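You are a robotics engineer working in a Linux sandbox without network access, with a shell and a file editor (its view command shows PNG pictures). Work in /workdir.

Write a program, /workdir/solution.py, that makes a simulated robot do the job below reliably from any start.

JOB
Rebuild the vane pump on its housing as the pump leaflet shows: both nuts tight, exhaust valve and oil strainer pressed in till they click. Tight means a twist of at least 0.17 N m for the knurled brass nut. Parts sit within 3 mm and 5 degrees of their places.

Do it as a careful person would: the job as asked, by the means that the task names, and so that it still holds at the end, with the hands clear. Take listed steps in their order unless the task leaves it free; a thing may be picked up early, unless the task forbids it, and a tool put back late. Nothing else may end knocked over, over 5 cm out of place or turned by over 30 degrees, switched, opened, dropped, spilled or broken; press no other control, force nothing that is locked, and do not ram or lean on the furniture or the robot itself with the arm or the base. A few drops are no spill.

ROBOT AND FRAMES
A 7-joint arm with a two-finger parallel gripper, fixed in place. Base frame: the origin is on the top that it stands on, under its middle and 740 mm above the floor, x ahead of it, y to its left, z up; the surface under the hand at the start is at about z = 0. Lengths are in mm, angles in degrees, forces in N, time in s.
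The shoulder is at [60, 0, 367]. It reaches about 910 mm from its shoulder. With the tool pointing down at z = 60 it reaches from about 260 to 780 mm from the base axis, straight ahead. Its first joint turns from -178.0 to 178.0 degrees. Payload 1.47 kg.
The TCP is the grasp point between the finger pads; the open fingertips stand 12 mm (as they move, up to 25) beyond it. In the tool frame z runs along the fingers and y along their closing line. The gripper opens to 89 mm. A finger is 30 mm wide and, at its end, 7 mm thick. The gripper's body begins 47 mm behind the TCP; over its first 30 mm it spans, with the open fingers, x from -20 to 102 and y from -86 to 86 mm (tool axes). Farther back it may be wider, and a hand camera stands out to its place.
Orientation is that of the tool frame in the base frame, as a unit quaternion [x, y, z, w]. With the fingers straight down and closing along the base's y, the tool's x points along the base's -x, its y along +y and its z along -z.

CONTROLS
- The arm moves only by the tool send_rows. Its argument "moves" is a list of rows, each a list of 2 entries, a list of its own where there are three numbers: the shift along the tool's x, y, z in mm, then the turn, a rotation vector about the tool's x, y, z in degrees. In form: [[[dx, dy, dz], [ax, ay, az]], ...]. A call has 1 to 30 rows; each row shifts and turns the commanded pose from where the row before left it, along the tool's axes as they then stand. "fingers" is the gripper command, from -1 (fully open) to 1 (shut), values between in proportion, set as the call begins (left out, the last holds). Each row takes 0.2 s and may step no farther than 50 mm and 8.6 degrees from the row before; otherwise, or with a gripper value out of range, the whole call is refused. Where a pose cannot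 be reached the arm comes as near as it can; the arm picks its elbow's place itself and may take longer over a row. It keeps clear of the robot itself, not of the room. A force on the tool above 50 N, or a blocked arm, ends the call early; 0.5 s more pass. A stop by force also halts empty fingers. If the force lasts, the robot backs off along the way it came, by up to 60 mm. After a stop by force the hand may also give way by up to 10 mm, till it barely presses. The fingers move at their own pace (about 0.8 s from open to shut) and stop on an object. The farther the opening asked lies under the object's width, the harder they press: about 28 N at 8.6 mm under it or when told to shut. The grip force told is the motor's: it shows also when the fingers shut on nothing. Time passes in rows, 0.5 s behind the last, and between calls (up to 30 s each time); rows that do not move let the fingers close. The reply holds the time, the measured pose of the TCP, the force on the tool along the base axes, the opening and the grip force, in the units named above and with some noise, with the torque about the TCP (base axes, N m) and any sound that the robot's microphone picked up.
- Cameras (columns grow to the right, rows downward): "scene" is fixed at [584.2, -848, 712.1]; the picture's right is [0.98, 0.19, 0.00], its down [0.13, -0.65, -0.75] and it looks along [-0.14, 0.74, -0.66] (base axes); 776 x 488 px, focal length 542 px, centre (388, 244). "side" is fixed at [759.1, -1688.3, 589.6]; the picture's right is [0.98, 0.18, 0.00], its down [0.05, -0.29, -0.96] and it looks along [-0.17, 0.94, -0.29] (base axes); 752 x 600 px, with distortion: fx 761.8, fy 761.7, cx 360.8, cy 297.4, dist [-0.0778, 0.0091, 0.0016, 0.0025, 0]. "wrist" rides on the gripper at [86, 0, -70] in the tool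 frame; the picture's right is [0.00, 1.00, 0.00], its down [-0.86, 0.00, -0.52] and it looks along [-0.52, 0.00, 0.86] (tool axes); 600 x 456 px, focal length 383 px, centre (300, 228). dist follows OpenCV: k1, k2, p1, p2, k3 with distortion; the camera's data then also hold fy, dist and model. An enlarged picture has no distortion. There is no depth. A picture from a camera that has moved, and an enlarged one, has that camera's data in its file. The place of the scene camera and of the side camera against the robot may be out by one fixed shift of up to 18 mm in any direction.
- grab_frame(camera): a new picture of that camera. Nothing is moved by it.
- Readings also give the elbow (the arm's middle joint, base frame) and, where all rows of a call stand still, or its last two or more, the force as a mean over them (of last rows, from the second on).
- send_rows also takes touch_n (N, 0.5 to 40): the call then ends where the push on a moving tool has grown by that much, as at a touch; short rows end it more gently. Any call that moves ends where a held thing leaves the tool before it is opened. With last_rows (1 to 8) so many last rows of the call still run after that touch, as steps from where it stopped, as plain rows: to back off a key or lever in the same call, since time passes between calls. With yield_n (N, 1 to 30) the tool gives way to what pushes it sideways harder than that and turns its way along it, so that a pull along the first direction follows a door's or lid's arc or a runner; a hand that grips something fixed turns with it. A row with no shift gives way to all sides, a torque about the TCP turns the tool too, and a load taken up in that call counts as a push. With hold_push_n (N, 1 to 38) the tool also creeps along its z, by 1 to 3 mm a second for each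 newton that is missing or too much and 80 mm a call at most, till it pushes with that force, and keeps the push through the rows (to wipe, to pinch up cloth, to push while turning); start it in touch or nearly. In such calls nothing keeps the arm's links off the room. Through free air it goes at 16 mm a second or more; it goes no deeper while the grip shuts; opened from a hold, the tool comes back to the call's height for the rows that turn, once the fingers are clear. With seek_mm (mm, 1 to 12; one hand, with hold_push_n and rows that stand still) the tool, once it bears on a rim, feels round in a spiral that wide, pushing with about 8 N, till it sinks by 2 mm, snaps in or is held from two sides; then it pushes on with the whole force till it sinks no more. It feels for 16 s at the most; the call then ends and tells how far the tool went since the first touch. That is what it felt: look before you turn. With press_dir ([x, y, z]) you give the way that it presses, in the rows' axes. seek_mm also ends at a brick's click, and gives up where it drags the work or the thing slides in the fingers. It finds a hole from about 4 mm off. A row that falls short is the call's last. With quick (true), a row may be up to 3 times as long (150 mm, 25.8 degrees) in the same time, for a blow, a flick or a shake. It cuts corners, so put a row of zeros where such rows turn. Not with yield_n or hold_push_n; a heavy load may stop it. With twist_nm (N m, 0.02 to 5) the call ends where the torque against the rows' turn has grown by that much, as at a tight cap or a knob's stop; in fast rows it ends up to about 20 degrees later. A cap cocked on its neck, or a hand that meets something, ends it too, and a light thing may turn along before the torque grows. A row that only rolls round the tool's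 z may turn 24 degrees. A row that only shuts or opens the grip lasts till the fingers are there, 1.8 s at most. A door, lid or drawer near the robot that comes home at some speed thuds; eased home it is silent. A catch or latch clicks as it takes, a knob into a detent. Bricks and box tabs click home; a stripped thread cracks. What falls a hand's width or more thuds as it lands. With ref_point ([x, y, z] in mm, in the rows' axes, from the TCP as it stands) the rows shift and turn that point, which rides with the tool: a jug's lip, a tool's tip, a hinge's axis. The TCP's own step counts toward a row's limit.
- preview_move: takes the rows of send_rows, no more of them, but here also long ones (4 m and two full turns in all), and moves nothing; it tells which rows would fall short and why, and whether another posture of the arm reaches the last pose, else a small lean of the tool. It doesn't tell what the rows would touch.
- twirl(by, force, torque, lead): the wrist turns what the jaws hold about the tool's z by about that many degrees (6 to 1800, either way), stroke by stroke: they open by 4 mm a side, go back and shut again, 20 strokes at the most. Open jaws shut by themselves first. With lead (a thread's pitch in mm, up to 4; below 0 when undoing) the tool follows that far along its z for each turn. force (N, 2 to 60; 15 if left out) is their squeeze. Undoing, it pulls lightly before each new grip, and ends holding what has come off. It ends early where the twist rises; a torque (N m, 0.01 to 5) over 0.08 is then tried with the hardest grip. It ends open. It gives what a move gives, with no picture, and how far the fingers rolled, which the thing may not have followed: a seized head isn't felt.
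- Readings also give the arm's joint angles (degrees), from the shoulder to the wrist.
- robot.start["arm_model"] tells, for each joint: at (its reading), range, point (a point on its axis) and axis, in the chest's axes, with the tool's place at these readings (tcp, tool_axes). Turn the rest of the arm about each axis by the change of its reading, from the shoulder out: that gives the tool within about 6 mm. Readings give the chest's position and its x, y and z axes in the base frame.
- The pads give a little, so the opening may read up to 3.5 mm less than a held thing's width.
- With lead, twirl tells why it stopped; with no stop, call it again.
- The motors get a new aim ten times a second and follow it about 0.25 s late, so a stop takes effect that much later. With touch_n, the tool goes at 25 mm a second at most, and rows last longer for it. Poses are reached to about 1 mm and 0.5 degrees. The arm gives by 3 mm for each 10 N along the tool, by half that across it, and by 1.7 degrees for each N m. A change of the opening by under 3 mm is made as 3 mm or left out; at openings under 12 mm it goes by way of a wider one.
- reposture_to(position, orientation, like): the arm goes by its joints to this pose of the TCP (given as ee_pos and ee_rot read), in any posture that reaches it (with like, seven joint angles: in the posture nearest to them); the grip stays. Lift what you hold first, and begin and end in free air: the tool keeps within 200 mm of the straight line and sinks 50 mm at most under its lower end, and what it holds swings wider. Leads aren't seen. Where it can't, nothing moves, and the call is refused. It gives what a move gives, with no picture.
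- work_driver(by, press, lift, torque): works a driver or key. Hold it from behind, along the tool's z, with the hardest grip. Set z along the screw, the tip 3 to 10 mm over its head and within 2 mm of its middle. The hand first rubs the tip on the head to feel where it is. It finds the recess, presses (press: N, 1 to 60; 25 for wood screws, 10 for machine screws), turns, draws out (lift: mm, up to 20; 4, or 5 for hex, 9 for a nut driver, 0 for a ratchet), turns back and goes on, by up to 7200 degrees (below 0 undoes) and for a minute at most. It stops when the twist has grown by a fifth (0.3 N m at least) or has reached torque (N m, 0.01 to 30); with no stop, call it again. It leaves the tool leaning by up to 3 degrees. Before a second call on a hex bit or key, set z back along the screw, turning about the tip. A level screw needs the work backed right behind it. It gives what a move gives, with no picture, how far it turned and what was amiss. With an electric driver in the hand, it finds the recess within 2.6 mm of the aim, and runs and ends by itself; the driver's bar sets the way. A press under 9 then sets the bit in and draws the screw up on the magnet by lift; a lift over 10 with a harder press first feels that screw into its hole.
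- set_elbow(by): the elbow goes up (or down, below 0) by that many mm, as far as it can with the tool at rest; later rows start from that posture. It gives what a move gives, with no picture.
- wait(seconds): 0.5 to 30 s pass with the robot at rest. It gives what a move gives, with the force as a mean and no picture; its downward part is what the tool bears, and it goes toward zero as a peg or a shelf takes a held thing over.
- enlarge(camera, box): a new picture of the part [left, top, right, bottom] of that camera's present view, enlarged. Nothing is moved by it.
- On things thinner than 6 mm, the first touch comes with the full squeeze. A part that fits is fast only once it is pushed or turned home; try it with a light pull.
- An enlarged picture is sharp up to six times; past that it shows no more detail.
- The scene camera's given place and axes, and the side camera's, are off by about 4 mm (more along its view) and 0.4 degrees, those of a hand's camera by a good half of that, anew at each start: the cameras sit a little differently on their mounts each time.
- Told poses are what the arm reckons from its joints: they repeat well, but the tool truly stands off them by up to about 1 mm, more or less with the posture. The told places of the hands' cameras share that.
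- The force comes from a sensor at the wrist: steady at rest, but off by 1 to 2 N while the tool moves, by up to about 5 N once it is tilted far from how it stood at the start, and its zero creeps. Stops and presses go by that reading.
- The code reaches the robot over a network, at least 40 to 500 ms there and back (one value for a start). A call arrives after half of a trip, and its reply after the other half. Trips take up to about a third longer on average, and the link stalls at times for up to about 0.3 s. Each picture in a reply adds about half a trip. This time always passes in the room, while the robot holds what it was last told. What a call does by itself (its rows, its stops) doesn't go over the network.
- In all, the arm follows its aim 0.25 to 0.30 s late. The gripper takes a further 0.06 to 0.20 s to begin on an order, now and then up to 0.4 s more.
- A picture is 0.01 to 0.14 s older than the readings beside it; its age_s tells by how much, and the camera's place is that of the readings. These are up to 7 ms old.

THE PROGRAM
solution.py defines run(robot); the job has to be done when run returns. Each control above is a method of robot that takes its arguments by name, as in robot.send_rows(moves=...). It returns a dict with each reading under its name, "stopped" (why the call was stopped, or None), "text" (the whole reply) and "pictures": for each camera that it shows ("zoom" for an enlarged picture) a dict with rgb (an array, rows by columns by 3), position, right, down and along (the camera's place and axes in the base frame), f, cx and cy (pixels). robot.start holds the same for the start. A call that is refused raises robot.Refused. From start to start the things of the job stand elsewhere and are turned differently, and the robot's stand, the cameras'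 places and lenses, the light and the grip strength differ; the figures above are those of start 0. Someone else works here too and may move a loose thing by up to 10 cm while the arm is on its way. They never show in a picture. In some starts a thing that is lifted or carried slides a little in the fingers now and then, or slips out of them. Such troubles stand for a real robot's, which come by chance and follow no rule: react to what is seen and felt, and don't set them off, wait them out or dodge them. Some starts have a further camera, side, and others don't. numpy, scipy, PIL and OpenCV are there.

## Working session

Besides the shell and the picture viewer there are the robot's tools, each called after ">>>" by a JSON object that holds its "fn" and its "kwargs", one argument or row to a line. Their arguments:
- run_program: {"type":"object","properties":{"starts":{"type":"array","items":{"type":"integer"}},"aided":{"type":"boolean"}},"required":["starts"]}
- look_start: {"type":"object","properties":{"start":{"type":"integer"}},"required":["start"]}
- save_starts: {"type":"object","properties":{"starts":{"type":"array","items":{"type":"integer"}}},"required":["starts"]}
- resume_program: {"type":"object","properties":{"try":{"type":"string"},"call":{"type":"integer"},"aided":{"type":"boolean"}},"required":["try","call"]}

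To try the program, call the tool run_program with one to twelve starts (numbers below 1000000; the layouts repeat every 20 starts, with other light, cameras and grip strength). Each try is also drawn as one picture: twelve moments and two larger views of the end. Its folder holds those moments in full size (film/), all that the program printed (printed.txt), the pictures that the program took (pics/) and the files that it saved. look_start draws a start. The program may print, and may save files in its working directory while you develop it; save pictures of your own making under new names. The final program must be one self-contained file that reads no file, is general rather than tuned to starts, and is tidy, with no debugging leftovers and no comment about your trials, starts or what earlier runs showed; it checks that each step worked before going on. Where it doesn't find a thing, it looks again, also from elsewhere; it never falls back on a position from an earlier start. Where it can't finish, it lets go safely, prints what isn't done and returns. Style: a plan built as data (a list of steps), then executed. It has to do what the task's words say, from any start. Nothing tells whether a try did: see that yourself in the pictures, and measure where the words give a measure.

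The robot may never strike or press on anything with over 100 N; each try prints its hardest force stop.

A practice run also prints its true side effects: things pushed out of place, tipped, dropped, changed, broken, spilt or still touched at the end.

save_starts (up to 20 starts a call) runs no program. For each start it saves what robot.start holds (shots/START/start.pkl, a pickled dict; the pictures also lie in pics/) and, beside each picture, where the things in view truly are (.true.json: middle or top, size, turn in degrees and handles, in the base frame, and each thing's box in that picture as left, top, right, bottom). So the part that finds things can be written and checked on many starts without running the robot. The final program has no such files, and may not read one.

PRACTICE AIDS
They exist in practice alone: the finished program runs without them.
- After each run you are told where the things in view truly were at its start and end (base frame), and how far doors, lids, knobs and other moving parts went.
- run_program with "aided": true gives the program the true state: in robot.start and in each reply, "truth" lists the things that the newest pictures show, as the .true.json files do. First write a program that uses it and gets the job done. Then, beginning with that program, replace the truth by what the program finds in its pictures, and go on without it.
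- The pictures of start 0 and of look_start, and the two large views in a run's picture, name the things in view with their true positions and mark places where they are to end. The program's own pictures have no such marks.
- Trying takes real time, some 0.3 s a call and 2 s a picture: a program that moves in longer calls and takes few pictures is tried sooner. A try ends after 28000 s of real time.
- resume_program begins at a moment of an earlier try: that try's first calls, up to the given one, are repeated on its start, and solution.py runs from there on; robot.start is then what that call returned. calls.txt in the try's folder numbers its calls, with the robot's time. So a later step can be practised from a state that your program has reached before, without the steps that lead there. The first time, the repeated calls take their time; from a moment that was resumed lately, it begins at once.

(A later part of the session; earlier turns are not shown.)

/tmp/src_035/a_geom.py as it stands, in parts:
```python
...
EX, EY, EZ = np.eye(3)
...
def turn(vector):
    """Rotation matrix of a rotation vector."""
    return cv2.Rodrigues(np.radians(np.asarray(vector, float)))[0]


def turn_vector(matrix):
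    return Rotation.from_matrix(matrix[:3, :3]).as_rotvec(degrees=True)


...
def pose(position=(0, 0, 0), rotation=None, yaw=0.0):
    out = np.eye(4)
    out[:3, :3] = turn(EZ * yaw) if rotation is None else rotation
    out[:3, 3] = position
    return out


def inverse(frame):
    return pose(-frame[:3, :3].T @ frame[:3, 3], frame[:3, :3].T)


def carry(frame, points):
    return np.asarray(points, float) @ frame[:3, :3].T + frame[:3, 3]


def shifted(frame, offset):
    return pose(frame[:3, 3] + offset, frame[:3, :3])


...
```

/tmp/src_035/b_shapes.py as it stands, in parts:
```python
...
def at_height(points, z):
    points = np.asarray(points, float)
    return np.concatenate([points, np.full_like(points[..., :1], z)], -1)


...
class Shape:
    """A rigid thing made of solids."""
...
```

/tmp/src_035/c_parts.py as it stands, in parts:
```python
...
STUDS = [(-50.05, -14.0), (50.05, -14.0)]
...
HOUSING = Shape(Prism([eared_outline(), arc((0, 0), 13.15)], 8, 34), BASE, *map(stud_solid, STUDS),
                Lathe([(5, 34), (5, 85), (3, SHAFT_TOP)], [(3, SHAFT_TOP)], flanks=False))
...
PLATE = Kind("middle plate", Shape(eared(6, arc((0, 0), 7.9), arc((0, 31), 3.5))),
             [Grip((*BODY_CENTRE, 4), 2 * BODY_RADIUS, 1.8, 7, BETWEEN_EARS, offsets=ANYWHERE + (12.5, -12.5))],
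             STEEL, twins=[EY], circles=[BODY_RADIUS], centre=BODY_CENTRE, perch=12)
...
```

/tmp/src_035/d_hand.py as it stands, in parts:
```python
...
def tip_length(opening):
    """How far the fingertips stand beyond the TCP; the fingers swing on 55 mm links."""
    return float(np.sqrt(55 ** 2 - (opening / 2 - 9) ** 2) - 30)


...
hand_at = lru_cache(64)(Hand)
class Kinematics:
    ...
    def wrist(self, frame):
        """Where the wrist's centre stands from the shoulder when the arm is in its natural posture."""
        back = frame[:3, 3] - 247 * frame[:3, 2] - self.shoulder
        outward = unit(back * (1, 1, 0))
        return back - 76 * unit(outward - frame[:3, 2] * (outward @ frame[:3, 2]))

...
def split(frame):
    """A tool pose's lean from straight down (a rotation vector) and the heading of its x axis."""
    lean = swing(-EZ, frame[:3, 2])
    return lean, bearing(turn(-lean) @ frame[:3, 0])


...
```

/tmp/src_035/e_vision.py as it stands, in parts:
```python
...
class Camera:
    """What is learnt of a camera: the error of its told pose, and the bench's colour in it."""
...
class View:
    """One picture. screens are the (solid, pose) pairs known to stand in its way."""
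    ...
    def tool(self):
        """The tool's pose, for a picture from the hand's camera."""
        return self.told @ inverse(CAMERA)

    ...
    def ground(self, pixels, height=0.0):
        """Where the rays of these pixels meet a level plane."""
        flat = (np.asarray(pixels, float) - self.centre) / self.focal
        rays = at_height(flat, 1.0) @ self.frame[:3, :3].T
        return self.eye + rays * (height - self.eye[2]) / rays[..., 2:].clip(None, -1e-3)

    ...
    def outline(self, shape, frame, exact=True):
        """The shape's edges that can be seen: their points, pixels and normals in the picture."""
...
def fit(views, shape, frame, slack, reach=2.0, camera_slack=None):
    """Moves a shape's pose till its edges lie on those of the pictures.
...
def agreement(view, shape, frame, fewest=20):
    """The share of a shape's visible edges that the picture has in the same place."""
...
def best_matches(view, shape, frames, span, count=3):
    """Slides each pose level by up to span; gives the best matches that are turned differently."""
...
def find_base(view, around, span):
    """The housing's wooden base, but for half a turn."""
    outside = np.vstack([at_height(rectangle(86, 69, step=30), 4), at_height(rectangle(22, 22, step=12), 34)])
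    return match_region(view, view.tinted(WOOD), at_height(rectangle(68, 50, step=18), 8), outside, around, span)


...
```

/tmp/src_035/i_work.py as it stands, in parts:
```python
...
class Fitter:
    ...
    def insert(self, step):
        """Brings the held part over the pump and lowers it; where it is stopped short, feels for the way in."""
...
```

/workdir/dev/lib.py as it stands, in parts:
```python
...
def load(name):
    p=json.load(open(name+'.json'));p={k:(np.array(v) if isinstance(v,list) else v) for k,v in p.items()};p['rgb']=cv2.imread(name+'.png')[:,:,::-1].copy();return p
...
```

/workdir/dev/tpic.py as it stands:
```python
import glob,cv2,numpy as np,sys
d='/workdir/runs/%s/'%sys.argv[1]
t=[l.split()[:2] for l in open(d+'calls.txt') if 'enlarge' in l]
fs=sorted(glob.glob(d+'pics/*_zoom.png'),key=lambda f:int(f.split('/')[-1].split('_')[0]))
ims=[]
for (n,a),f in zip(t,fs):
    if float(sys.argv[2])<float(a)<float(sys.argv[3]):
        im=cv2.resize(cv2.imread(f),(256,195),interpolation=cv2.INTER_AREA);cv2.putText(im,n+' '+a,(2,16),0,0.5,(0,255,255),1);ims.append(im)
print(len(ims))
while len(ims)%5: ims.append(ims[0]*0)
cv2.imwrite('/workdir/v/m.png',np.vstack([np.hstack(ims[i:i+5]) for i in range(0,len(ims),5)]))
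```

>>> {"fn": "run_program", "kwargs": {
  "starts": [112,113,114,115,116,117,118,119,120,125,127,129]
}}

```text
start 112: the program ran to its end; ended at 1414 s after 601 calls; force stops 0; side effects: none; picture: runs/035_start112/film.png
truly, at the start (base frame, mm): orange shaft seal middle [596.0, 16.0, 23.0], turned -14.0 degrees; tall slotted rotor middle [167.0, 124.0, 13.0], turned -7.0 degrees; tall stator ring middle [276.0, -48.0, 13.0], turned 37.0 degrees; tall brown vane middle [595.0, 76.0, 25.0], turned 76.0 degrees; tall brown vane middle [634.0, 66.0, 25.0], turned 76.0 degrees; short slotted rotor middle [165.0, 210.0, 8.0], turned 19.0 degrees; short stator ring middle [57.0, 280.0, 8.0], turned -101.0 degrees; short green vane middle [375.0, -28.0, 8.0], turned 92.0 degrees; short green vane middle [398.0, 2.0, 8.0], turned -159.0 degrees; flat middle plate middle [724.0, 196.0, 15.0], turned -8.0 degrees; black end cover middle [556.0, 228.0, 11.0], turned 2.0 degrees; small steel washer middle [664.0, -1.0, 21.0], turned -14.0 degrees; small steel washer middle [723.0, -15.0, 21.0], turned -14.0 degrees; knurled brass nut middle [234.0, 181.0, 8.0], turned 171.0 degrees; knurled brass nut middle [302.0, 174.0, 8.0], turned -46.0 degrees; red exhaust valve middle [516.0, 50.0, 9.0], turned 140.0 degrees
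truly, at the end (base frame, mm): orange shaft seal middle [411.0, 100.0, 31.0], turned 0.0 degrees; tall slotted rotor middle [410.0, 100.0, 47.0], turned -1.0 degrees; tall stator ring middle [410.0, 104.0, 47.0], turned 0.0 degrees; tall brown vane middle [389.0, 101.0, 47.0], turned -1.0 degrees; tall brown vane middle [430.0, 100.0, 47.0], turned 0.0 degrees; short slotted rotor middle [410.0, 100.0, 74.0], turned 0.0 degrees; short stator ring middle [410.0, 104.0, 74.0], turned 0.0 degrees; short green vane middle [429.0, 100.0, 74.0], turned -180.0 degrees; short green vane middle [390.0, 100.0, 74.0], turned -180.0 degrees; flat middle plate middle [410.0, 104.0, 63.0], turned 0.0 degrees; black end cover middle [410.0, 104.0, 93.0], turned 0.0 degrees; small steel washer middle [360.0, 87.0, 91.0], turned -6.0 degrees; small steel washer middle [460.0, 86.0, 91.0], turned -11.0 degrees; knurled brass nut middle [360.0, 86.0, 99.0], turned 126.0 degrees; knurled brass nut middle [460.0, 86.0, 99.0], turned -56.0 degrees; red exhaust valve middle [389.0, 124.0, 95.0], turned -19.0 degrees
Trying again: there is no clear way for the arm.
The pump is rebuilt.

start 113: the program ran to its end; ended at 1433 s after 563 calls; force stops 0; side effects: none; picture: runs/035_start113/film.png
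truly, at the start (base frame, mm): orange shaft seal middle [415.0, -326.0, 23.0], turned -37.0 degrees; tall slotted rotor middle [263.0, 142.0, 13.0], turned -64.0 degrees; tall stator ring middle [237.0, -73.0, 13.0], turned 46.0 degrees; tall brown vane middle [437.0, -270.0, 25.0], turned 53.0 degrees; tall brown vane middle [469.0, -294.0, 25.0], turned 53.0 degrees; short slotted rotor middle [320.0, 243.0, 8.0], turned 20.0 degrees; short stator ring middle [404.0, 42.0, 8.0], turned -37.0 degrees; short green vane middle [489.0, -140.0, 8.0], turned 47.0 degrees; short green vane middle [719.0, -371.0, 8.0], turned -159.0 degrees; flat middle plate middle [695.0, -264.0, 15.0], turned -38.0 degrees; black end cover middle [598.0, -162.0, 11.0], turned -46.0 degrees; small steel washer middle [471.0, -367.0, 21.0], turned -37.0 degrees; small steel washer middle [519.0, -403.0, 21.0], turned -37.0 degrees; knurled brass nut middle [280.0, -168.0, 8.0], turned -154.0 degrees; knurled brass nut middle [316.0, -213.0, 8.0], turned -34.0 degrees; red exhaust valve middle [483.0, -66.0, 8.0], turned 117.0 degrees
truly, at the end (base frame, mm): orange shaft seal middle [396.0, -113.0, 31.0], turned 13.0 degrees; tall slotted rotor middle [396.0, -113.0, 47.0], turned -45.0 degrees; tall stator ring middle [399.0, -111.0, 47.0], turned -45.0 degrees; tall brown vane middle [382.0, -99.0, 47.0], turned 135.0 degrees; tall brown vane middle [411.0, -128.0, 47.0], turned 135.0 degrees; short slotted rotor middle [396.0, -113.0, 74.0], turned -45.0 degrees; short stator ring middle [399.0, -110.0, 74.0], turned -45.0 degrees; short green vane middle [411.0, -128.0, 74.0], turned 135.0 degrees; short green vane middle [382.0, -100.0, 74.0], turned -45.0 degrees; flat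 middle plate middle [399.0, -111.0, 63.0], turned -45.0 degrees; black end cover middle [399.0, -110.0, 93.0], turned -45.0 degrees; small steel washer middle [422.0, -158.0, 91.0], turned -15.0 degrees; small steel washer middle [350.0, -87.0, 91.0], turned 1.0 degrees; knurled brass nut middle [351.0, -88.0, 99.0], turned -157.0 degrees; knurled brass nut middle [421.0, -158.0, 99.0], turned -32.0 degrees; red exhaust valve middle [398.0, -81.0, 95.0], turned -82.0 degrees
Trying again: the tall ring has left the fingers.
Trying again: the fingers did not close on the short rotor as they should.
The pump is rebuilt.

start 114: the program ran to its end; ended at 1456 s after 599 calls; force stops 0; side effects: none; picture: runs/035_start114/film.png
truly, at the start (base frame, mm): orange shaft seal middle [519.0, -208.0, 23.0], turned -49.0 degrees; tall slotted rotor middle [213.0, 82.0, 13.0], turned 5.0 degrees; tall stator ring middle [233.0, -73.0, 13.0], turned 63.0 degrees; tall brown vane middle [553.0, -159.0, 25.0], turned 41.0 degrees; tall brown vane middle [579.0, -189.0, 25.0], turned 41.0 degrees; short slotted rotor middle [358.0, 290.0, 8.0], turned 132.0 degrees; short stator ring middle [352.0, 113.0, 8.0], turned -36.0 degrees; short green vane middle [494.0, -317.0, 8.0], turned 118.0 degrees; short green vane middle [426.0, -258.0, 8.0], turned 115.0 degrees; flat middle plate middle [780.0, -223.0, 15.0], turned -52.0 degrees; black end cover middle [648.0, -111.0, 11.0], turned -38.0 degrees; small steel washer middle [564.0, -261.0, 21.0], turned -49.0 degrees; small steel washer middle [604.0, -306.0, 21.0], turned -49.0 degrees; knurled brass nut middle [511.0, 34.0, 8.0], turned -120.0 degrees; knurled brass nut middle [343.0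, 2.0, 8.0], turned -58.0 degrees; red exhaust valve middle [741.0, -439.0, 9.0], turned 91.0 degrees
truly, at the end (base frame, mm): orange shaft seal middle [432.0, -78.0, 31.0], turned -56.0 degrees; tall slotted rotor middle [432.0, -78.0, 47.0], turned -45.0 degrees; tall stator ring middle [434.0, -75.0, 47.0], turned -45.0 degrees; tall brown vane middle [417.0, -64.0, 47.0], turned -45.0 degrees; tall brown vane middle [446.0, -92.0, 47.0], turned -45.0 degrees; short stator ring middle [434.0, -75.0, 74.0], turned -45.0 degrees; short green vane middle [446.0, -92.0, 74.0], turned 134.0 degrees; short green vane middle [418.0, -64.0, 74.0], turned 134.0 degrees; flat middle plate middle [434.0, -75.0, 63.0], turned -45.0 degrees; black end cover middle [434.0, -75.0, 93.0], turned -45.0 degrees; small steel washer middle [387.0, -52.0, 91.0], turned -39.0 degrees; small steel washer middle [457.0, -124.0, 91.0], turned -38.0 degrees; knurled brass nut middle [457.0, -123.0, 99.0], turned -142.0 degrees; knurled brass nut middle [386.0, -52.0, 99.0], turned -87.0 degrees; red exhaust valve middle [434.0, -46.0, 95.0], turned -80.0 degrees; white oil strainer middle [463.0, -75.0, 99.0], turned 1.0 degrees
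The pump is rebuilt.

start 115: the program ran to its end; ended at 1561 s after 612 calls; force stops 0; side effects: none; picture: runs/035_start115/film.png
truly, at the start (base frame, mm): orange shaft seal middle [509.0, -239.0, 23.0], turned -45.0 degrees; tall slotted rotor middle [299.0, -184.0, 13.0], turned -177.0 degrees; tall stator ring middle [227.0, -62.0, 13.0], turned -151.0 degrees; tall brown vane middle [540.0, -188.0, 25.0], turned 45.0 degrees; tall brown vane middle [568.0, -216.0, 25.0], turned 45.0 degrees; short slotted rotor middle [303.0, 273.0, 8.0], turned -32.0 degrees; short stator ring middle [363.0, 99.0, 8.0], turned 5.0 degrees; short green vane middle [723.0, -372.0, 8.0], turned -136.0 degrees; short green vane middle [530.0, 32.0, 8.0], turned -30.0 degrees; flat middle plate middle [782.0, -219.0, 15.0], turned -56.0 degrees; black end cover middle [602.0, -70.0, 11.0], turned 127.0 degrees; small steel washer middle [559.0, -289.0, 21.0], turned -45.0 degrees; small steel washer middle [601.0, -332.0, 21.0], turned -45.0 degrees; knurled brass nut middle [396.0, -235.0, 8.0], turned 108.0 degrees; knurled brass nut middle [470.0, 28.0, 8.0], turned 149.0 degrees; red exhaust valve middle [678.0, -175.0, 9.0], turned 177.0 degrees
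truly, at the end (base frame, mm): orange shaft seal middle [432.0, -78.0, 31.0], turned -30.0 degrees; tall slotted rotor middle [431.0, -78.0, 47.0], turned 135.0 degrees; tall stator ring middle [434.0, -76.0, 47.0], turned -45.0 degrees; tall brown vane middle [447.0, -93.0, 47.0], turned 135.0 degrees; tall brown vane middle [417.0, -63.0, 47.0], turned -44.0 degrees; short slotted rotor middle [431.0, -77.0, 74.0], turned -45.0 degrees; short stator ring middle [434.0, -75.0, 74.0], turned -45.0 degrees; short green vane middle [446.0, -92.0, 74.0], turned -46.0 degrees; short green vane middle [417.0, -63.0, 74.0], turned -46.0 degrees; flat middle plate middle [434.0, -75.0, 63.0], turned -45.0 degrees; black end cover middle [434.0, -75.0, 93.0], turned -45.0 degrees; small steel washer middle [386.0, -52.0, 91.0], turned -45.0 degrees; small steel washer middle [457.0, -123.0, 91.0], turned -47.0 degrees; knurled brass nut middle [457.0, -123.0, 99.0], turned 104.0 degrees; knurled brass nut middle [386.0, -52.0, 99.0], turned 79.0 degrees; red exhaust valve middle [434.0, -46.0, 95.0], turned 63.0 degrees
Trying again: the tall ring has left the fingers.
Trying again: the tall ring has swung round in the fingers.
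Trying again: the arm stopped short (stopped in row 8: the held thing left the tool; the commanded pose is now the measured one).
The pump is rebuilt.

start 116: the program ran to its end; ended at 1546 s after 556 calls; force stops 0; side effects: none; picture: runs/035_start116/film.png
truly, at the start (base frame, mm): orange shaft seal middle [509.0, -233.0, 23.0], turned -44.0 degrees; tall slotted rotor middle [169.0, 107.0, 13.0], turned -124.0 degrees; tall stator ring middle [240.0, 7.0, 13.0], turned 141.0 degrees; tall brown vane middle [539.0, -181.0, 25.0], turned 46.0 degrees; tall brown vane middle [568.0, -209.0, 25.0], turned 46.0 degrees; short slotted rotor middle [346.0, 335.0, 8.0], turned 12.0 degrees; short stator ring middle [319.0, 122.0, 8.0], turned 128.0 degrees; short green vane middle [551.0, -43.0, 8.0], turned -47.0 degrees; short green vane middle [493.0, -327.0, 8.0], turned -75.0 degrees; flat middle plate middle [772.0, -225.0, 15.0], turned -49.0 degrees; black end cover middle [634.0, -115.0, 11.0], turned -37.0 degrees; small steel washer middle [560.0, -282.0, 21.0], turned -44.0 degrees; small steel washer middle [603.0, -323.0, 21.0], turned -44.0 degrees; knurled brass nut middle [350.0, 7.0, 8.0], turned 137.0 degrees; knurled brass nut middle [563.0, 6.0, 8.0], turned -147.0 degrees; red exhaust valve middle [304.0, -170.0, 9.0], turned -148.0 degrees
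truly, at the end (base frame, mm): orange shaft seal middle [432.0, -78.0, 31.0], turned -29.0 degrees; tall slotted rotor middle [431.0, -78.0, 47.0], turned -45.0 degrees; tall stator ring middle [435.0, -75.0, 47.0], turned -45.0 degrees; tall brown vane middle [445.0, -92.0, 47.0], turned -45.0 degrees; tall brown vane middle [417.0, -64.0, 47.0], turned -45.0 degrees; short slotted rotor middle [431.0, -78.0, 74.0], turned -45.0 degrees; short stator ring middle [434.0, -75.0, 74.0], turned -45.0 degrees; short green vane middle [417.0, -64.0, 74.0], turned -44.0 degrees; short green vane middle [445.0, -92.0, 74.0], turned -45.0 degrees; flat middle plate middle [434.0, -76.0, 63.0], turned -45.0 degrees; black end cover middle [434.0, -75.0, 93.0], turned -45.0 degrees; small steel washer middle [457.0, -123.0, 91.0], turned -43.0 degrees; small steel washer middle [386.0, -52.0, 91.0], turned -39.0 degrees; knurled brass nut middle [457.0, -123.0, 99.0], turned 95.0 degrees; knurled brass nut middle [386.0, -52.0, 99.0], turned -58.0 degrees; red exhaust valve middle [433.0, -46.0, 95.0], turned -98.0 degrees
The pump is rebuilt.

start 117: the program ran to its end; ended at 1297 s after 552 calls; force stops 0; side effects: none; picture: runs/035_start117/film.png
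truly, at the start (base frame, mm): orange shaft seal middle [188.0, -555.0, 23.0], turned -90.0 degrees; tall slotted rotor middle [115.0, -402.0, 13.0], turned 39.0 degrees; tall stator ring middle [243.0, -266.0, 13.0], turned 4.0 degrees; tall brown vane middle [246.0, -540.0, 25.0], turned 0.0 degrees; tall brown vane middle [246.0, -580.0, 25.0], turned 0.0 degrees; short slotted rotor middle [375.0, -210.0, 8.0], turned 14.0 degrees; short stator ring middle [270.0, -134.0, 8.0], turned -107.0 degrees; short green vane middle [284.0, -453.0, 16.0], turned 60.0 degrees; short green vane middle [237.0, -498.0, 3.0], turned 10.0 degrees; flat middle plate middle [373.0, -723.0, 15.0], turned -85.0 degrees; black end cover middle [348.0, -581.0, 11.0], turned -89.0 degrees; small steel washer middle [188.0, -625.0, 21.0], turned -90.0 degrees; small steel washer middle [187.0, -685.0, 21.0], turned -90.0 degrees; knurled brass nut middle [112.0, -504.0, 8.0], turned -101.0 degrees; knurled brass nut middle [400.0, -375.0, 8.0], turned -115.0 degrees; red exhaust valve middle [392.0, -472.0, 9.0], turned -103.0 degrees
truly, at the end (base frame, mm): orange shaft seal middle [250.0, -410.0, 31.0], turned -100.0 degrees; tall slotted rotor middle [250.0, -410.0, 47.0], turned 90.0 degrees; tall stator ring middle [254.0, -410.0, 47.0], turned -90.0 degrees; tall brown vane middle [250.0, -389.0, 47.0], turned -90.0 degrees; tall brown vane middle [250.0, -431.0, 47.0], turned -90.0 degrees; short slotted rotor middle [250.0, -410.0, 74.0], turned -90.0 degrees; short stator ring middle [254.0, -409.0, 74.0], turned -90.0 degrees; short green vane middle [250.0, -389.0, 74.0], turned 90.0 degrees; short green vane middle [250.0, -429.0, 74.0], turned -90.0 degrees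; flat middle plate middle [254.0, -411.0, 63.0], turned -90.0 degrees; black end cover middle [254.0, -410.0, 93.0], turned -90.0 degrees; small steel washer middle [236.0, -360.0, 91.0], turned -88.0 degrees; small steel washer middle [236.0, -460.0, 91.0], turned -102.0 degrees; knurled brass nut middle [236.0, -460.0, 99.0], turned -105.0 degrees; knurled brass nut middle [236.0, -360.0, 99.0], turned -140.0 degrees; red exhaust valve middle [274.0, -388.0, 95.0], turned 57.0 degrees
The pump is rebuilt.

start 118: the program ran to its end; ended at 1545 s after 676 calls; force stops 0; side effects: none; picture: runs/035_start118/film.png
truly, at the start (base frame, mm): orange shaft seal middle [429.0, -230.0, 23.0], turned -47.0 degrees; tall slotted rotor middle [194.0, -193.0, 13.0], turned 112.0 degrees; tall stator ring middle [233.0, -6.0, 13.0], turned 141.0 degrees; tall brown vane middle [462.0, -179.0, 25.0], turned 43.0 degrees; tall brown vane middle [489.0, -208.0, 25.0], turned 43.0 degrees; short slotted rotor middle [351.0, 268.0, 8.0], turned -83.0 degrees; short stator ring middle [313.0, 103.0, 8.0], turned -128.0 degrees; short green vane middle [361.0, -268.0, 8.0], turned -107.0 degrees; short green vane middle [255.0, -163.0, 8.0], turned 171.0 degrees; flat middle plate middle [715.0, -205.0, 15.0], turned -45.0 degrees; black end cover middle [541.0, -94.0, 11.0], turned -52.0 degrees; small steel washer middle [477.0, -281.0, 21.0], turned -47.0 degrees; small steel washer middle [518.0, -325.0, 21.0], turned -47.0 degrees; knurled brass nut middle [232.0, -130.0, 8.0], turned 54.0 degrees; knurled brass nut middle [406.0, 25.0, 8.0], turned -106.0 degrees; red exhaust valve middle [334.0, -211.0, 8.0], turned 111.0 degrees
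truly, at the end (base frame, mm): orange shaft seal middle [361.0, -78.0, 31.0], turned -31.0 degrees; tall slotted rotor middle [360.0, -77.0, 47.0], turned 135.0 degrees; tall stator ring middle [363.0, -75.0, 47.0], turned -45.0 degrees; tall brown vane middle [346.0, -63.0, 47.0], turned -45.0 degrees; tall brown vane middle [375.0, -91.0, 47.0], turned -45.0 degrees; short slotted rotor middle [360.0, -78.0, 74.0], turned 136.0 degrees; short stator ring middle [363.0, -75.0, 74.0], turned -45.0 degrees; short green vane middle [375.0, -91.0, 74.0], turned -45.0 degrees; short green vane middle [346.0, -63.0, 74.0], turned 134.0 degrees; flat middle plate middle [363.0, -75.0, 63.0], turned -45.0 degrees; black end cover middle [363.0, -75.0, 93.0], turned -45.0 degrees; small steel washer middle [386.0, -123.0, 91.0], turned -44.0 degrees; small steel washer middle [316.0, -52.0, 91.0], turned -36.0 degrees; knurled brass nut middle [386.0, -123.0, 99.0], turned 48.0 degrees; knurled brass nut middle [315.0, -52.0, 99.0], turned -166.0 degrees; red exhaust valve middle [363.0, -46.0, 95.0], turned -154.0 degrees
Trying again: the tall ring lies otherwise than it seemed.
Trying again: the fingers did not close on the tall ring as they should.
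Trying again: the fingers did not close on the tall ring as they should.
Trying again: the fingers did not close on the tall ring as they should.
Trying again: the fingers did not close on the tall ring as they should.
Trying again: the fingers did not close on the tall ring as they should.
The pump is rebuilt.

start 119: the program ran to its end; ended at 1288 s after 614 calls; force stops 0; side effects: none; picture: runs/035_start119/film.png
truly, at the start (base frame, mm): orange shaft seal middle [185.0, -415.0, 23.0], turned -90.0 degrees; tall slotted rotor middle [104.0, -253.0, 13.0], turned 170.0 degrees; tall stator ring middle [202.0, -18.0, 13.0], turned 93.0 degrees; tall brown vane middle [242.0, -400.0, 25.0], turned 0.0 degrees; tall brown vane middle [243.0, -440.0, 25.0], turned 0.0 degrees; short slotted rotor middle [341.0, 91.0, 8.0], turned 110.0 degrees; short stator ring middle [361.0, -74.0, 8.0], turned 34.0 degrees; short green vane middle [287.0, -170.0, 8.0], turned -26.0 degrees; short green vane middle [147.0, -313.0, 8.0], turned -42.0 degrees; flat middle plate middle [375.0, -608.0, 15.0], turned -83.0 degrees; black end cover middle [351.0, -417.0, 11.0], turned -76.0 degrees; small steel washer middle [185.0, -485.0, 21.0], turned -90.0 degrees; small steel washer middle [185.0, -545.0, 21.0], turned -90.0 degrees; knurled brass nut middle [386.0, -304.0, 8.0], turned -177.0 degrees; knurled brass nut middle [171.0, -204.0, 8.0], turned -50.0 degrees; red exhaust valve middle [488.0, -488.0, 9.0], turned 73.0 degrees
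truly, at the end (base frame, mm): orange shaft seal middle [250.0, -260.0, 31.0], turned -91.0 degrees; tall slotted rotor middle [250.0, -259.0, 47.0], turned 90.0 degrees; tall stator ring middle [254.0, -260.0, 47.0], turned -90.0 degrees; tall brown vane middle [251.0, -239.0, 47.0], turned -90.0 degrees; tall brown vane middle [250.0, -280.0, 47.0], turned 90.0 degrees; short slotted rotor middle [341.0, 91.0, 8.0], turned 110.0 degrees; short stator ring middle [361.0, -74.0, 8.0], turned 34.0 degrees; short green vane middle [287.0, -170.0, 8.0], turned -26.0 degrees; short green vane middle [147.0, -313.0, 8.0], turned -42.0 degrees; flat middle plate middle [245.0, -261.0, 92.0], turned -100.0 degrees; black end cover middle [351.0, -417.0, 11.0], turned -76.0 degrees; small steel washer middle [185.0, -484.0, 21.0], turned -90.0 degrees; small steel washer middle [185.0, -544.0, 21.0], turned -90.0 degrees; knurled brass nut middle [386.0, -304.0, 8.0], turned -177.0 degrees; knurled brass nut middle [171.0, -204.0, 8.0], turned -50.0 degrees; red exhaust valve middle [488.0, -488.0, 9.0], turned 73.0 degrees
Trying again: the fingers did not close on the tall ring as they should.
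Trying again: the arm stopped short (stopped in row 8: the held thing left the tool; the commanded pose is now the measured one).
Trying again: the middle plate does not go in.
Trying again: the arm stopped short (stopped in row 6: the held thing left the tool; the commanded pose is now the measured one).
Giving up: no middle plate is to be seen.
Not done: middle plate, short rotor, short ring, green vane, green vane, end cover, washer, washer, knurled nut, knurled nut, oil strainer, exhaust valve.

start 120: the program ran to its end; ended at 1257 s after 520 calls; force stops 0; side effects: none; picture: runs/035_start120/film.png
truly, at the start (base frame, mm): orange shaft seal middle [443.0, -197.0, 23.0], turned -50.0 degrees; tall slotted rotor middle [300.0, 172.0, 13.0], turned -122.0 degrees; tall stator ring middle [220.0, 25.0, 13.0], turned 148.0 degrees; tall brown vane middle [478.0, -148.0, 25.0], turned 40.0 degrees; tall brown vane middle [504.0, -179.0, 25.0], turned 40.0 degrees; short slotted rotor middle [330.0, 316.0, 8.0], turned 71.0 degrees; short stator ring middle [370.0, 63.0, 8.0], turned -129.0 degrees; short green vane middle [491.0, -58.0, 8.0], turned -149.0 degrees; short green vane middle [384.0, -281.0, 8.0], turned 27.0 degrees; flat middle plate middle [712.0, -230.0, 15.0], turned -19.0 degrees; black end cover middle [576.0, -99.0, 11.0], turned -44.0 degrees; small steel washer middle [488.0, -251.0, 21.0], turned -50.0 degrees; small steel washer middle [526.0, -297.0, 21.0], turned -50.0 degrees; knurled brass nut middle [297.0, -210.0, 8.0], turned -155.0 degrees; knurled brass nut middle [259.0, -119.0, 8.0], turned 91.0 degrees; red exhaust valve middle [587.0, -446.0, 9.0], turned -155.0 degrees
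truly, at the end (base frame, mm): orange shaft seal middle [361.0, -78.0, 31.0], turned -33.0 degrees; tall slotted rotor middle [361.0, -77.0, 47.0], turned 134.0 degrees; tall stator ring middle [364.0, -75.0, 47.0], turned -45.0 degrees; tall brown vane middle [375.0, -92.0, 47.0], turned -46.0 degrees; tall brown vane middle [347.0, -63.0, 47.0], turned -44.0 degrees; short slotted rotor middle [360.0, -78.0, 74.0], turned -45.0 degrees; short stator ring middle [363.0, -75.0, 74.0], turned -45.0 degrees; short green vane middle [346.0, -63.0, 74.0], turned 135.0 degrees; short green vane middle [375.0, -92.0, 74.0], turned -44.0 degrees; flat middle plate middle [364.0, -75.0, 63.0], turned -45.0 degrees; black end cover middle [364.0, -75.0, 93.0], turned -45.0 degrees; small steel washer middle [316.0, -53.0, 91.0], turned -41.0 degrees; small steel washer middle [386.0, -123.0, 91.0], turned -41.0 degrees; knurled brass nut middle [315.0, -52.0, 99.0], turned -138.0 degrees; knurled brass nut middle [386.0, -123.0, 99.0], turned 152.0 degrees; red exhaust valve middle [363.0, -45.0, 95.0], turned -44.0 degrees
The pump is rebuilt.

start 125: the program ran to its end; ended at 1383 s after 520 calls; force stops 0; side effects: none; picture: runs/035_start125/film.png
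truly, at the start (base frame, mm): orange shaft seal middle [489.0, -218.0, 23.0], turned -48.0 degrees; tall slotted rotor middle [223.0, 220.0, 13.0], turned -134.0 degrees; tall stator ring middle [223.0, -2.0, 13.0], turned -157.0 degrees; tall brown vane middle [522.0, -168.0, 25.0], turned 42.0 degrees; tall brown vane middle [549.0, -198.0, 25.0], turned 42.0 degrees; short slotted rotor middle [299.0, -144.0, 8.0], turned -116.0 degrees; short stator ring middle [385.0, 70.0, 8.0], turned 38.0 degrees; short green vane middle [509.0, 25.0, 8.0], turned -69.0 degrees; short green vane middle [414.0, -9.0, 16.0], turned 114.0 degrees; flat middle plate middle [735.0, -220.0, 15.0], turned -45.0 degrees; black end cover middle [627.0, -127.0, 11.0], turned -49.0 degrees; small steel washer middle [537.0, -270.0, 21.0], turned -48.0 degrees; small steel washer middle [577.0, -314.0, 21.0], turned -48.0 degrees; knurled brass nut middle [440.0, -296.0, 8.0], turned -53.0 degrees; knurled brass nut middle [521.0, -33.0, 8.0], turned -62.0 degrees; red exhaust valve middle [845.0, -71.0, 8.0], turned -179.0 degrees
truly, at the end (base frame, mm): orange shaft seal middle [432.0, -78.0, 31.0], turned -30.0 degrees; tall slotted rotor middle [431.0, -77.0, 47.0], turned 134.0 degrees; tall stator ring middle [434.0, -75.0, 47.0], turned -45.0 degrees; tall brown vane middle [417.0, -63.0, 47.0], turned -46.0 degrees; tall brown vane middle [446.0, -92.0, 47.0], turned 135.0 degrees; short slotted rotor middle [431.0, -78.0, 74.0], turned -45.0 degrees; short stator ring middle [434.0, -75.0, 74.0], turned -45.0 degrees; short green vane middle [417.0, -63.0, 74.0], turned -46.0 degrees; flat middle plate middle [434.0, -75.0, 63.0], turned -45.0 degrees; black end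 cover middle [434.0, -75.0, 93.0], turned -45.0 degrees; small steel washer middle [386.0, -52.0, 91.0], turned -38.0 degrees; small steel washer middle [457.0, -124.0, 91.0], turned -45.0 degrees; knurled brass nut middle [457.0, -123.0, 99.0], turned -37.0 degrees; knurled brass nut middle [386.0, -52.0, 99.0], turned -121.0 degrees; red exhaust valve middle [434.0, -46.0, 95.0], turned -80.0 degrees; white oil strainer middle [463.0, -75.0, 99.0], turned 1.0 degrees
The pump is rebuilt.

start 127: the program ran to its end; ended at 1433 s after 629 calls; force stops 0; side effects: none; picture: runs/035_start127/film.png
truly, at the start (base frame, mm): orange shaft seal middle [141.0, -580.0, 23.0], turned -103.0 degrees; tall slotted rotor middle [45.0, -272.0, 13.0], turned 51.0 degrees; tall stator ring middle [240.0, -233.0, 13.0], turned 178.0 degrees; tall brown vane middle [201.0, -578.0, 25.0], turned -13.0 degrees; tall brown vane middle [192.0, -617.0, 25.0], turned -13.0 degrees; short slotted rotor middle [312.0, -110.0, 8.0], turned -83.0 degrees; short stator ring middle [468.0, -103.0, 8.0], turned -105.0 degrees; short green vane middle [321.0, -321.0, 8.0], turned 143.0 degrees; short green vane middle [334.0, -636.0, 8.0], turned 32.0 degrees; flat middle plate middle [320.0, -759.0, 15.0], turned -76.0 degrees; black end cover middle [308.0, -512.0, 11.0], turned 81.0 degrees; small steel washer middle [125.0, -648.0, 21.0], turned -103.0 degrees; small steel washer middle [111.0, -706.0, 21.0], turned -103.0 degrees; knurled brass nut middle [102.0, -364.0, 8.0], turned -121.0 degrees; knurled brass nut middle [84.0, -422.0, 8.0], turned -110.0 degrees; red exhaust valve middle [468.0, -697.0, 8.0], turned -110.0 degrees
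truly, at the end (base frame, mm): orange shaft seal middle [200.0, -410.0, 31.0], turned -102.0 degrees; tall slotted rotor middle [201.0, -410.0, 47.0], turned 90.0 degrees; tall stator ring middle [205.0, -410.0, 47.0], turned -90.0 degrees; tall brown vane middle [201.0, -389.0, 47.0], turned -89.0 degrees; tall brown vane middle [201.0, -430.0, 47.0], turned -90.0 degrees; short slotted rotor middle [200.0, -410.0, 74.0], turned -90.0 degrees; short stator ring middle [204.0, -411.0, 74.0], turned -90.0 degrees; short green vane middle [200.0, -390.0, 74.0], turned 90.0 degrees; short green vane middle [200.0, -429.0, 74.0], turned 90.0 degrees; flat middle plate middle [204.0, -410.0, 63.0], turned -90.0 degrees; black end cover middle [204.0, -410.0, 93.0], turned -90.0 degrees; small steel washer middle [187.0, -360.0, 91.0], turned -96.0 degrees; small steel washer middle [187.0, -460.0, 91.0], turned -101.0 degrees; knurled brass nut middle [186.0, -360.0, 99.0], turned -56.0 degrees; knurled brass nut middle [186.0, -460.0, 99.0], turned -153.0 degrees; red exhaust valve middle [224.0, -389.0, 95.0], turned -19.0 degrees
Trying again: the knurled nut is not where it was seen.
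Trying again: the fingers did not close on the oil strainer as they should.
Trying again: the exhaust valve cannot be taken the right way.
The pump is rebuilt.

start 129: the program ran to its end; ended at 1694 s after 688 calls; force stops 1, the hardest at 50 N; side effects: none; picture: runs/035_start129/film.png
truly, at the start (base frame, mm): orange shaft seal middle [518.0, -245.0, 23.0], turned -43.0 degrees; tall slotted rotor middle [277.0, 128.0, 13.0], turned -137.0 degrees; tall stator ring middle [226.0, -38.0, 13.0], turned -36.0 degrees; tall brown vane middle [547.0, -193.0, 25.0], turned 47.0 degrees; tall brown vane middle [576.0, -220.0, 25.0], turned 47.0 degrees; short slotted rotor middle [370.0, 242.0, 8.0], turned 95.0 degrees; short stator ring middle [449.0, 59.0, 8.0], turned 0.0 degrees; short green vane middle [497.0, -40.0, 8.0], turned -48.0 degrees; short green vane middle [763.0, -129.0, 8.0], turned 177.0 degrees; flat middle plate middle [731.0, -226.0, 15.0], turned -56.0 degrees; black end cover middle [621.0, -82.0, 11.0], turned -38.0 degrees; small steel washer middle [570.0, -293.0, 21.0], turned -43.0 degrees; small steel washer middle [614.0, -334.0, 21.0], turned -43.0 degrees; knurled brass nut middle [303.0, -132.0, 8.0], turned -23.0 degrees; knurled brass nut middle [567.0, 24.0, 8.0], turned 126.0 degrees; red exhaust valve middle [388.0, -295.0, 8.0], turned -26.0 degrees
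truly, at the end (base frame, mm): orange shaft seal middle [431.0, -77.0, 31.0], turned -52.0 degrees; tall slotted rotor middle [432.0, -78.0, 47.0], turned 134.0 degrees; tall stator ring middle [434.0, -75.0, 47.0], turned -45.0 degrees; tall brown vane middle [417.0, -62.0, 47.0], turned -45.0 degrees; tall brown vane middle [445.0, -91.0, 47.0], turned -47.0 degrees; short slotted rotor middle [431.0, -77.0, 74.0], turned -45.0 degrees; short stator ring middle [434.0, -74.0, 74.0], turned -45.0 degrees; short green vane middle [417.0, -63.0, 74.0], turned 135.0 degrees; short green vane middle [445.0, -92.0, 74.0], turned -45.0 degrees; flat middle plate middle [434.0, -76.0, 63.0], turned -45.0 degrees; black end cover middle [434.0, -75.0, 93.0], turned -45.0 degrees; small steel washer middle [386.0, -52.0, 91.0], turned -37.0 degrees; small steel washer middle [457.0, -123.0, 91.0], turned -39.0 degrees; knurled brass nut middle [457.0, -123.0, 99.0], turned -26.0 degrees; knurled brass nut middle [386.0, -52.0, 99.0], turned -154.0 degrees; red exhaust valve middle [433.0, -46.0, 95.0], turned -170.0 degrees
Trying again: the short ring lies otherwise than it seemed.
Trying again: the short ring has left the fingers.
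Trying again: the green vane has left the fingers.
Trying again: the arm stopped short (stopped in row 8: the held thing left the tool; the commanded pose is now the measured one).
Trying again: the end cover has left the fingers.
Trying again: the exhaust valve has left the fingers.
The pump is rebuilt.
```

```bash
cd /workdir
python3 dev/tpic.py 035_start119 440 720
```

```text
28
```

View /workdir/v/m.png

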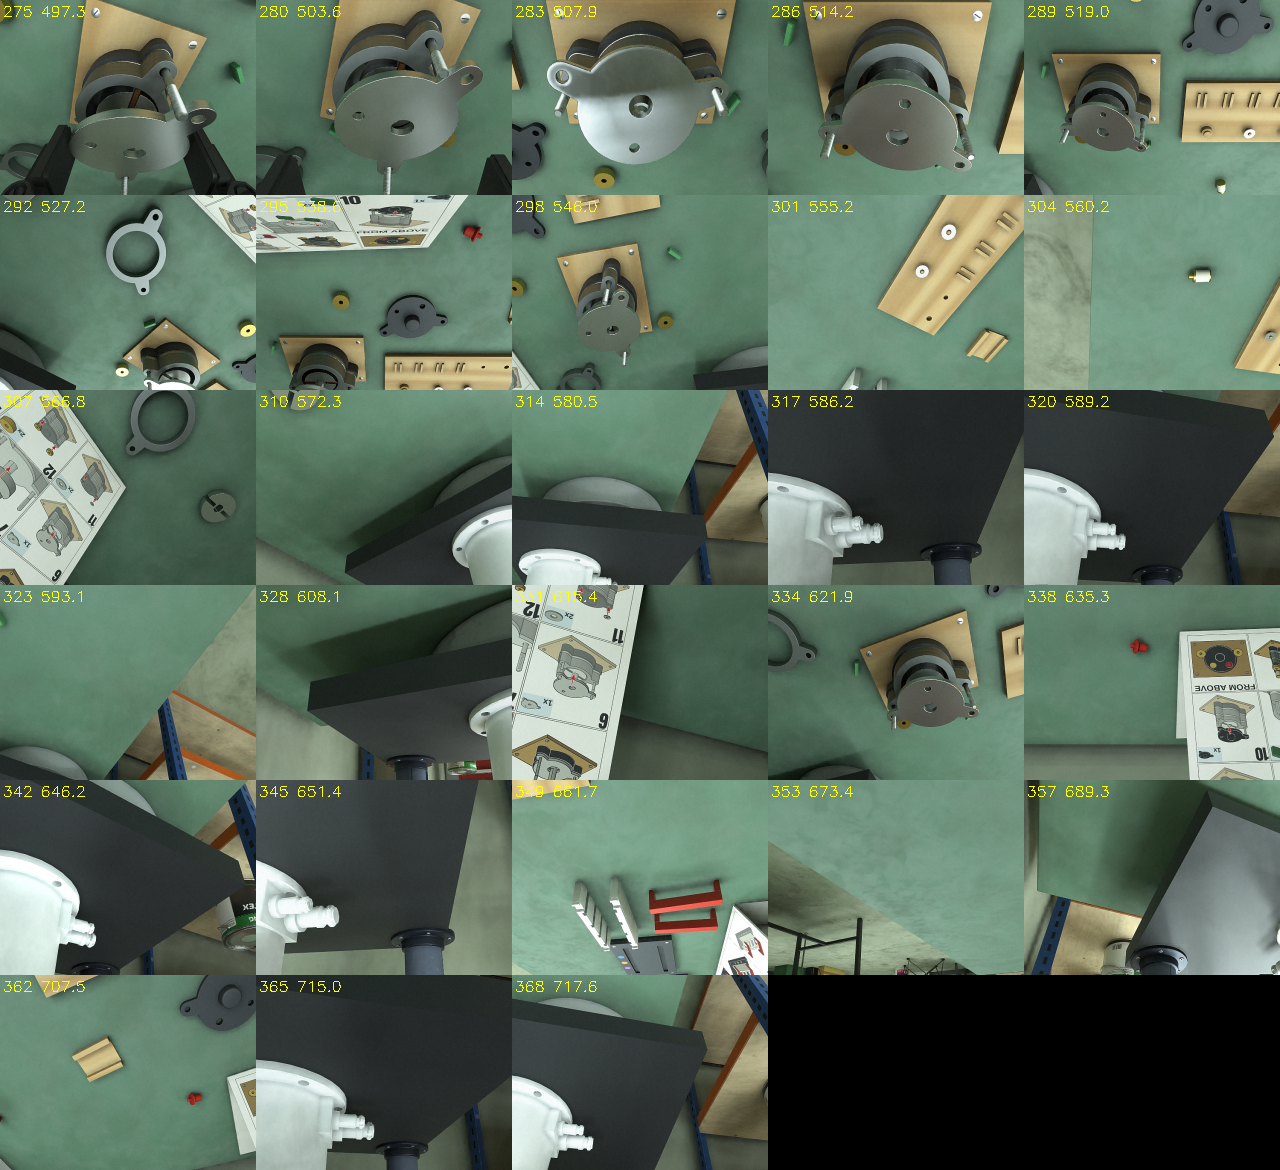

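```bash
cd /workdir; python3 dev/tpic.py 035_start119 370 500;  awk 'NR>1{d=$2-p} {p=$2} ($2>=395&&$2<=504){printf "%s:%.1f%s ", $1,d,($4=="send_rows"?"":substr($4,1,4))}' runs/035_start119/calls.txt
```

```text
7
207:6.8 208:2.2 209:1.7repo 210:0.2enla 211:3.5 212:0.1prev 213:4.3 214:0.1enla 215:1.8 216:2.1 217:1.6 218:2.3 219:0.2prev 220:4.2 221:0.2enla 222:1.6 223:3.1 224:1.0 225:1.1 226:1.0 227:1.1 228:1.1 229:1.0 230:1.1 231:1.0 232:1.2 233:0.1enla 234:1.5 235:1.0 236:1.1 237:1.1 238:1.0 239:1.1 240:1.0 241:1.1 242:1.1 243:1.0 244:5.9 245:1.2 246:1.1 247:1.1 248:1.0 249:1.1 250:1.1 251:1.0 252:1.1 253:1.0 254:1.3 255:11.2 256:1.1 257:1.1 258:1.0 259:1.1 260:1.0 261:1.2 262:1.1 263:1.0 264:1.1 265:1.1 266:1.1 267:1.0 268:1.1 269:1.0 270:1.1 271:1.1 272:1.1 273:1.0 274:1.3 275:0.1enla 276:1.4 277:1.7 278:1.6 279:1.5 280:0.1enla 281:0.3prev 
```

View /workdir/v/m.png

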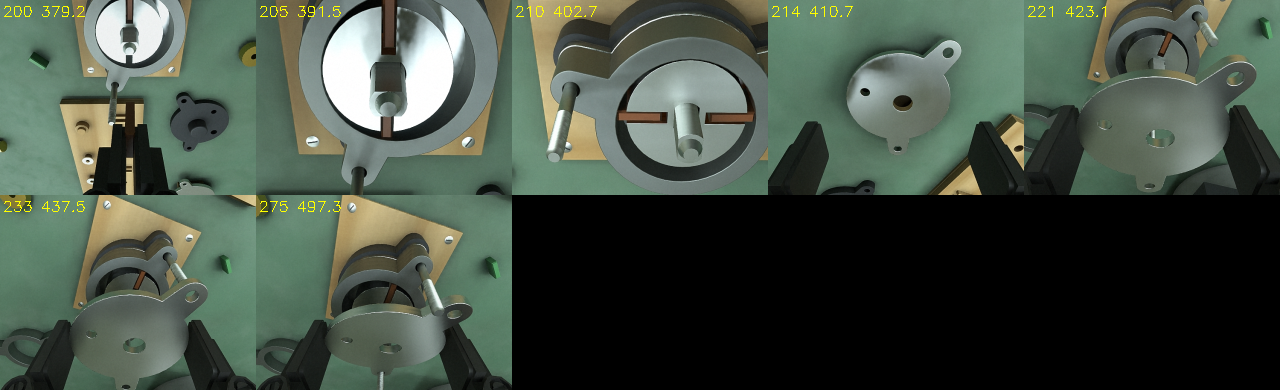

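```bash
cd /workdir && cat dev/lib.py | head -20; cat > dev/replay.py <<'E'
# rebuilds camera error + pump pose of a FINAL-build run from its pictures:  R=Run('035_start119'); R.view(call,opening)
import glob,json,pickle
exec(''.join(open(f).read() for f in sorted(glob.glob('/workdir/src/[a-z]_*.py'))))
np.set_printoptions(precision=2,suppress=True,linewidth=200)
def note(*a): pass
class Run:
    def __init__(s,name):
        s.d=d='/workdir/runs/%s/'%name
        s.calls=[int(l.split()[0]) for l in open(d+'calls.txt') if 'enlarge' in l]
        key=lambda f:int(f.split('/')[-1].split('_')[0])
        s.files=dict(zip(s.calls,sorted(glob.glob(d+'pics/*_zoom.png'),key=key)))
        s.wrist=Camera(s.pic(sorted(glob.glob(d+'pics/*_wrist.png'),key=key)[0]))
        p=s.pic(sorted(glob.glob(d+'pics/*_scene.png'),key=key)[0]);s.scene=Camera(p);s.overview=sv=View(p,s.scene)
        s.base=base=find_base(sv,sv.ground(sv.size/2),500)[0]
        views=[s.view(s.calls[0])]
        frames=[base@pose(yaw=yaw+half) for yaw in range(-9,10,3) for half in (0,180)]
        frames=[fit(views,HOUSING,f,(5,5,5,0,0,3),4) for f in best_matches(views[0],HOUSING,frames,40)]
        pump=max(frames,key=lambda f:agreement(views[0],HOUSING,f))
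        for c in s.calls[1:5]: views.insert(0,s.view(c))
        for reach in (12,3): pump=fit(views,HOUSING,shifted(pump,-EZ*pump[2,3]),(5,5,0,0,0,2),reach,(3,3,4,.4,.4,.4))
        s.pump=pump
    def pic(s,f):
        p=json.load(open(f[:-4]+'.json'));p['rgb']=cv2.imread(f)[:,:,::-1].copy();return p
    def view(s,c,opening=88.9):
        v=View(s.pic(s.files[c]),s.wrist);v.screens.append((hand_at(opening),v.tool));return v
def draw(v,items):
    im=v.rgb[:,:,::-1].copy()
    for shape,f,col in items:
        for p in v.outline(shape,f)[1]: cv2.circle(im,tuple(np.rint(p).astype(int).tolist()),1,col,-1)
    return im
E
cat > /tmp/t.py <<'E'
exec(open('/workdir/dev/replay.py').read())
R=Run('035_start119');print(R.pump[:3,3],turn_vector(R.pump),R.wrist.error)
ims=[]
for c in (221,233,275):
    v=R.view(c,81);S=PLATE.shape;best=[]
    tip=carry(v.tool,EZ*(tip_length(81)-5))
    for tilt in range(-24,25,6):
      for dz in (-6,-3,0,3):
       for yaw in ((0,) if c<270 else (-10,-5,0)):
        rot=turn(v.tool[:3,1]*tilt)@turn(EZ*yaw)@R.pump[:3,:3]
        f=pose(tip+EZ*dz-rot@np.array([0,3.75,4]),rot)
        for r in (3,1.5): f=fit([v],S,f,(2,2,2,4,4,4),r)
        best.append((agreement(v,S,f),f))
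    q,f=max(best,key=lambda x:x[0]);l=inverse(R.pump)@f;h=inverse(v.tool)@f
    print(c,round(q,2),'in pump',l[:3,3],turn_vector(l),'holes',carry(l,at_height(STUDS,0.))-at_height(STUDS,0.),'\n   grip pt in tool',carry(h,(0,3.75,4)),'up in tool',h[:3,2],'tool',(inverse(R.pump)@v.tool)[:3,3],split(inverse(R.pump)@v.tool))
    ims.append(cv2.resize(draw(v,[(S,f,(0,0,255)),(Shape(*HOUSING.solids[2:]),R.pump,(0,255,255))]),None,fx=.8,fy=.8,interpolation=cv2.INTER_AREA))
cv2.imwrite('/workdir/v/m.png',np.hstack(ims[:2]))
E
python3 /tmp/t.py
```

```text
import glob as _g, pickle, json, time, sys
for _f in sorted(_g.glob('/workdir/src/[a-z]_*.py')): exec(compile(open(_f).read(),_f,'exec'))
def load(name):
    p=json.load(open(name+'.json'));p={k:(np.array(v) if isinstance(v,list) else v) for k,v in p.items()};p['rgb']=cv2.imread(name+'.png')[:,:,::-1].copy();return p
def dots(im,uv,c=(0,255,255),r=14):
    for u in uv:
        if abs(u).max()<5000: cv2.circle(im,tuple(np.int32(u*16)),r,c,-1,cv2.LINE_AA,4)
np.set_printoptions(precision=2,suppress=True,linewidth=200)
KINDS={k.name:k for k in list(globals().values()) if isinstance(k,Kind)}
class _Cam: pass
def run_views(d):
    """-> list of (meta, View) of a dev run"""
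    vs=pickle.load(open(d+'/views.pkl','rb'));fs=sorted(_g.glob(d+'/pics/*_zoom.png'),key=lambda f:int(f.split('/')[-1].split('_')[0]));out=[]
    for m,f in zip(vs,fs): m['file']=f;out.append(m)
    return out
def view_of(m,error=None):
    c=_Cam();c.error=(m['error'] if error is None else error).copy();c.bench=m['bench']
    v=View(load(m['file'][:-4]),c);v.screens.append((Hand(m['opening']),v.tool));return v
def bench_of(m):
    b=Bench(np.array([60.,0,367]));b.pump,b.tray,b.leaflet=m['pump'],m['tray'],m['leaflet']
[ 249.63 -260.37    0.  ] [  0.     0.   -89.91] [-1.27 -0.7  -2.84  0.24  0.13 -0.15]
221 0.87 in pump [ -1.26  -1.35 134.14] [ 2.15 -3.74 -1.82] holes [[ -1.55   0.32 130.36]
 [ -1.82  -2.99 136.83]] 
   grip pt in tool [-2.03  0.07  8.2 ] up in tool [-0.08  0.01 -1.  ] tool [  0.48   3.01 146.47] (array([ 0.04,  0.06, -0.  ]), 20.240029166799765)
233 0.94 in pump [ -1.76  -2.3  111.48] [ 0.46 -0.03 -2.48] holes [[ -2.32  -0.12 111.35]
 [ -2.41  -4.45 111.38]] 
   grip pt in tool [-1.46  0.1   7.98] up in tool [-0.01  0.01 -1.  ] tool [ -0.23   2.01 123.49] (array([-0.04,  0.19,  0.  ]), 19.74442846805682)
275 0.84 in pump [ 0.5  -7.01 89.33] [  6.11 -11.79  -6.8 ] holes [[  0.42  -0.41  77.81]
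 [ -2.39 -13.25  97.55]] 
   grip pt in tool [-3.63  0.06  7.59] up in tool [-0.26 -0.   -0.96] tool [  3.86  -2.71 101.1 ] (array([ 1.06,  2.57, -0.  ]), 16.669960346706734)
```

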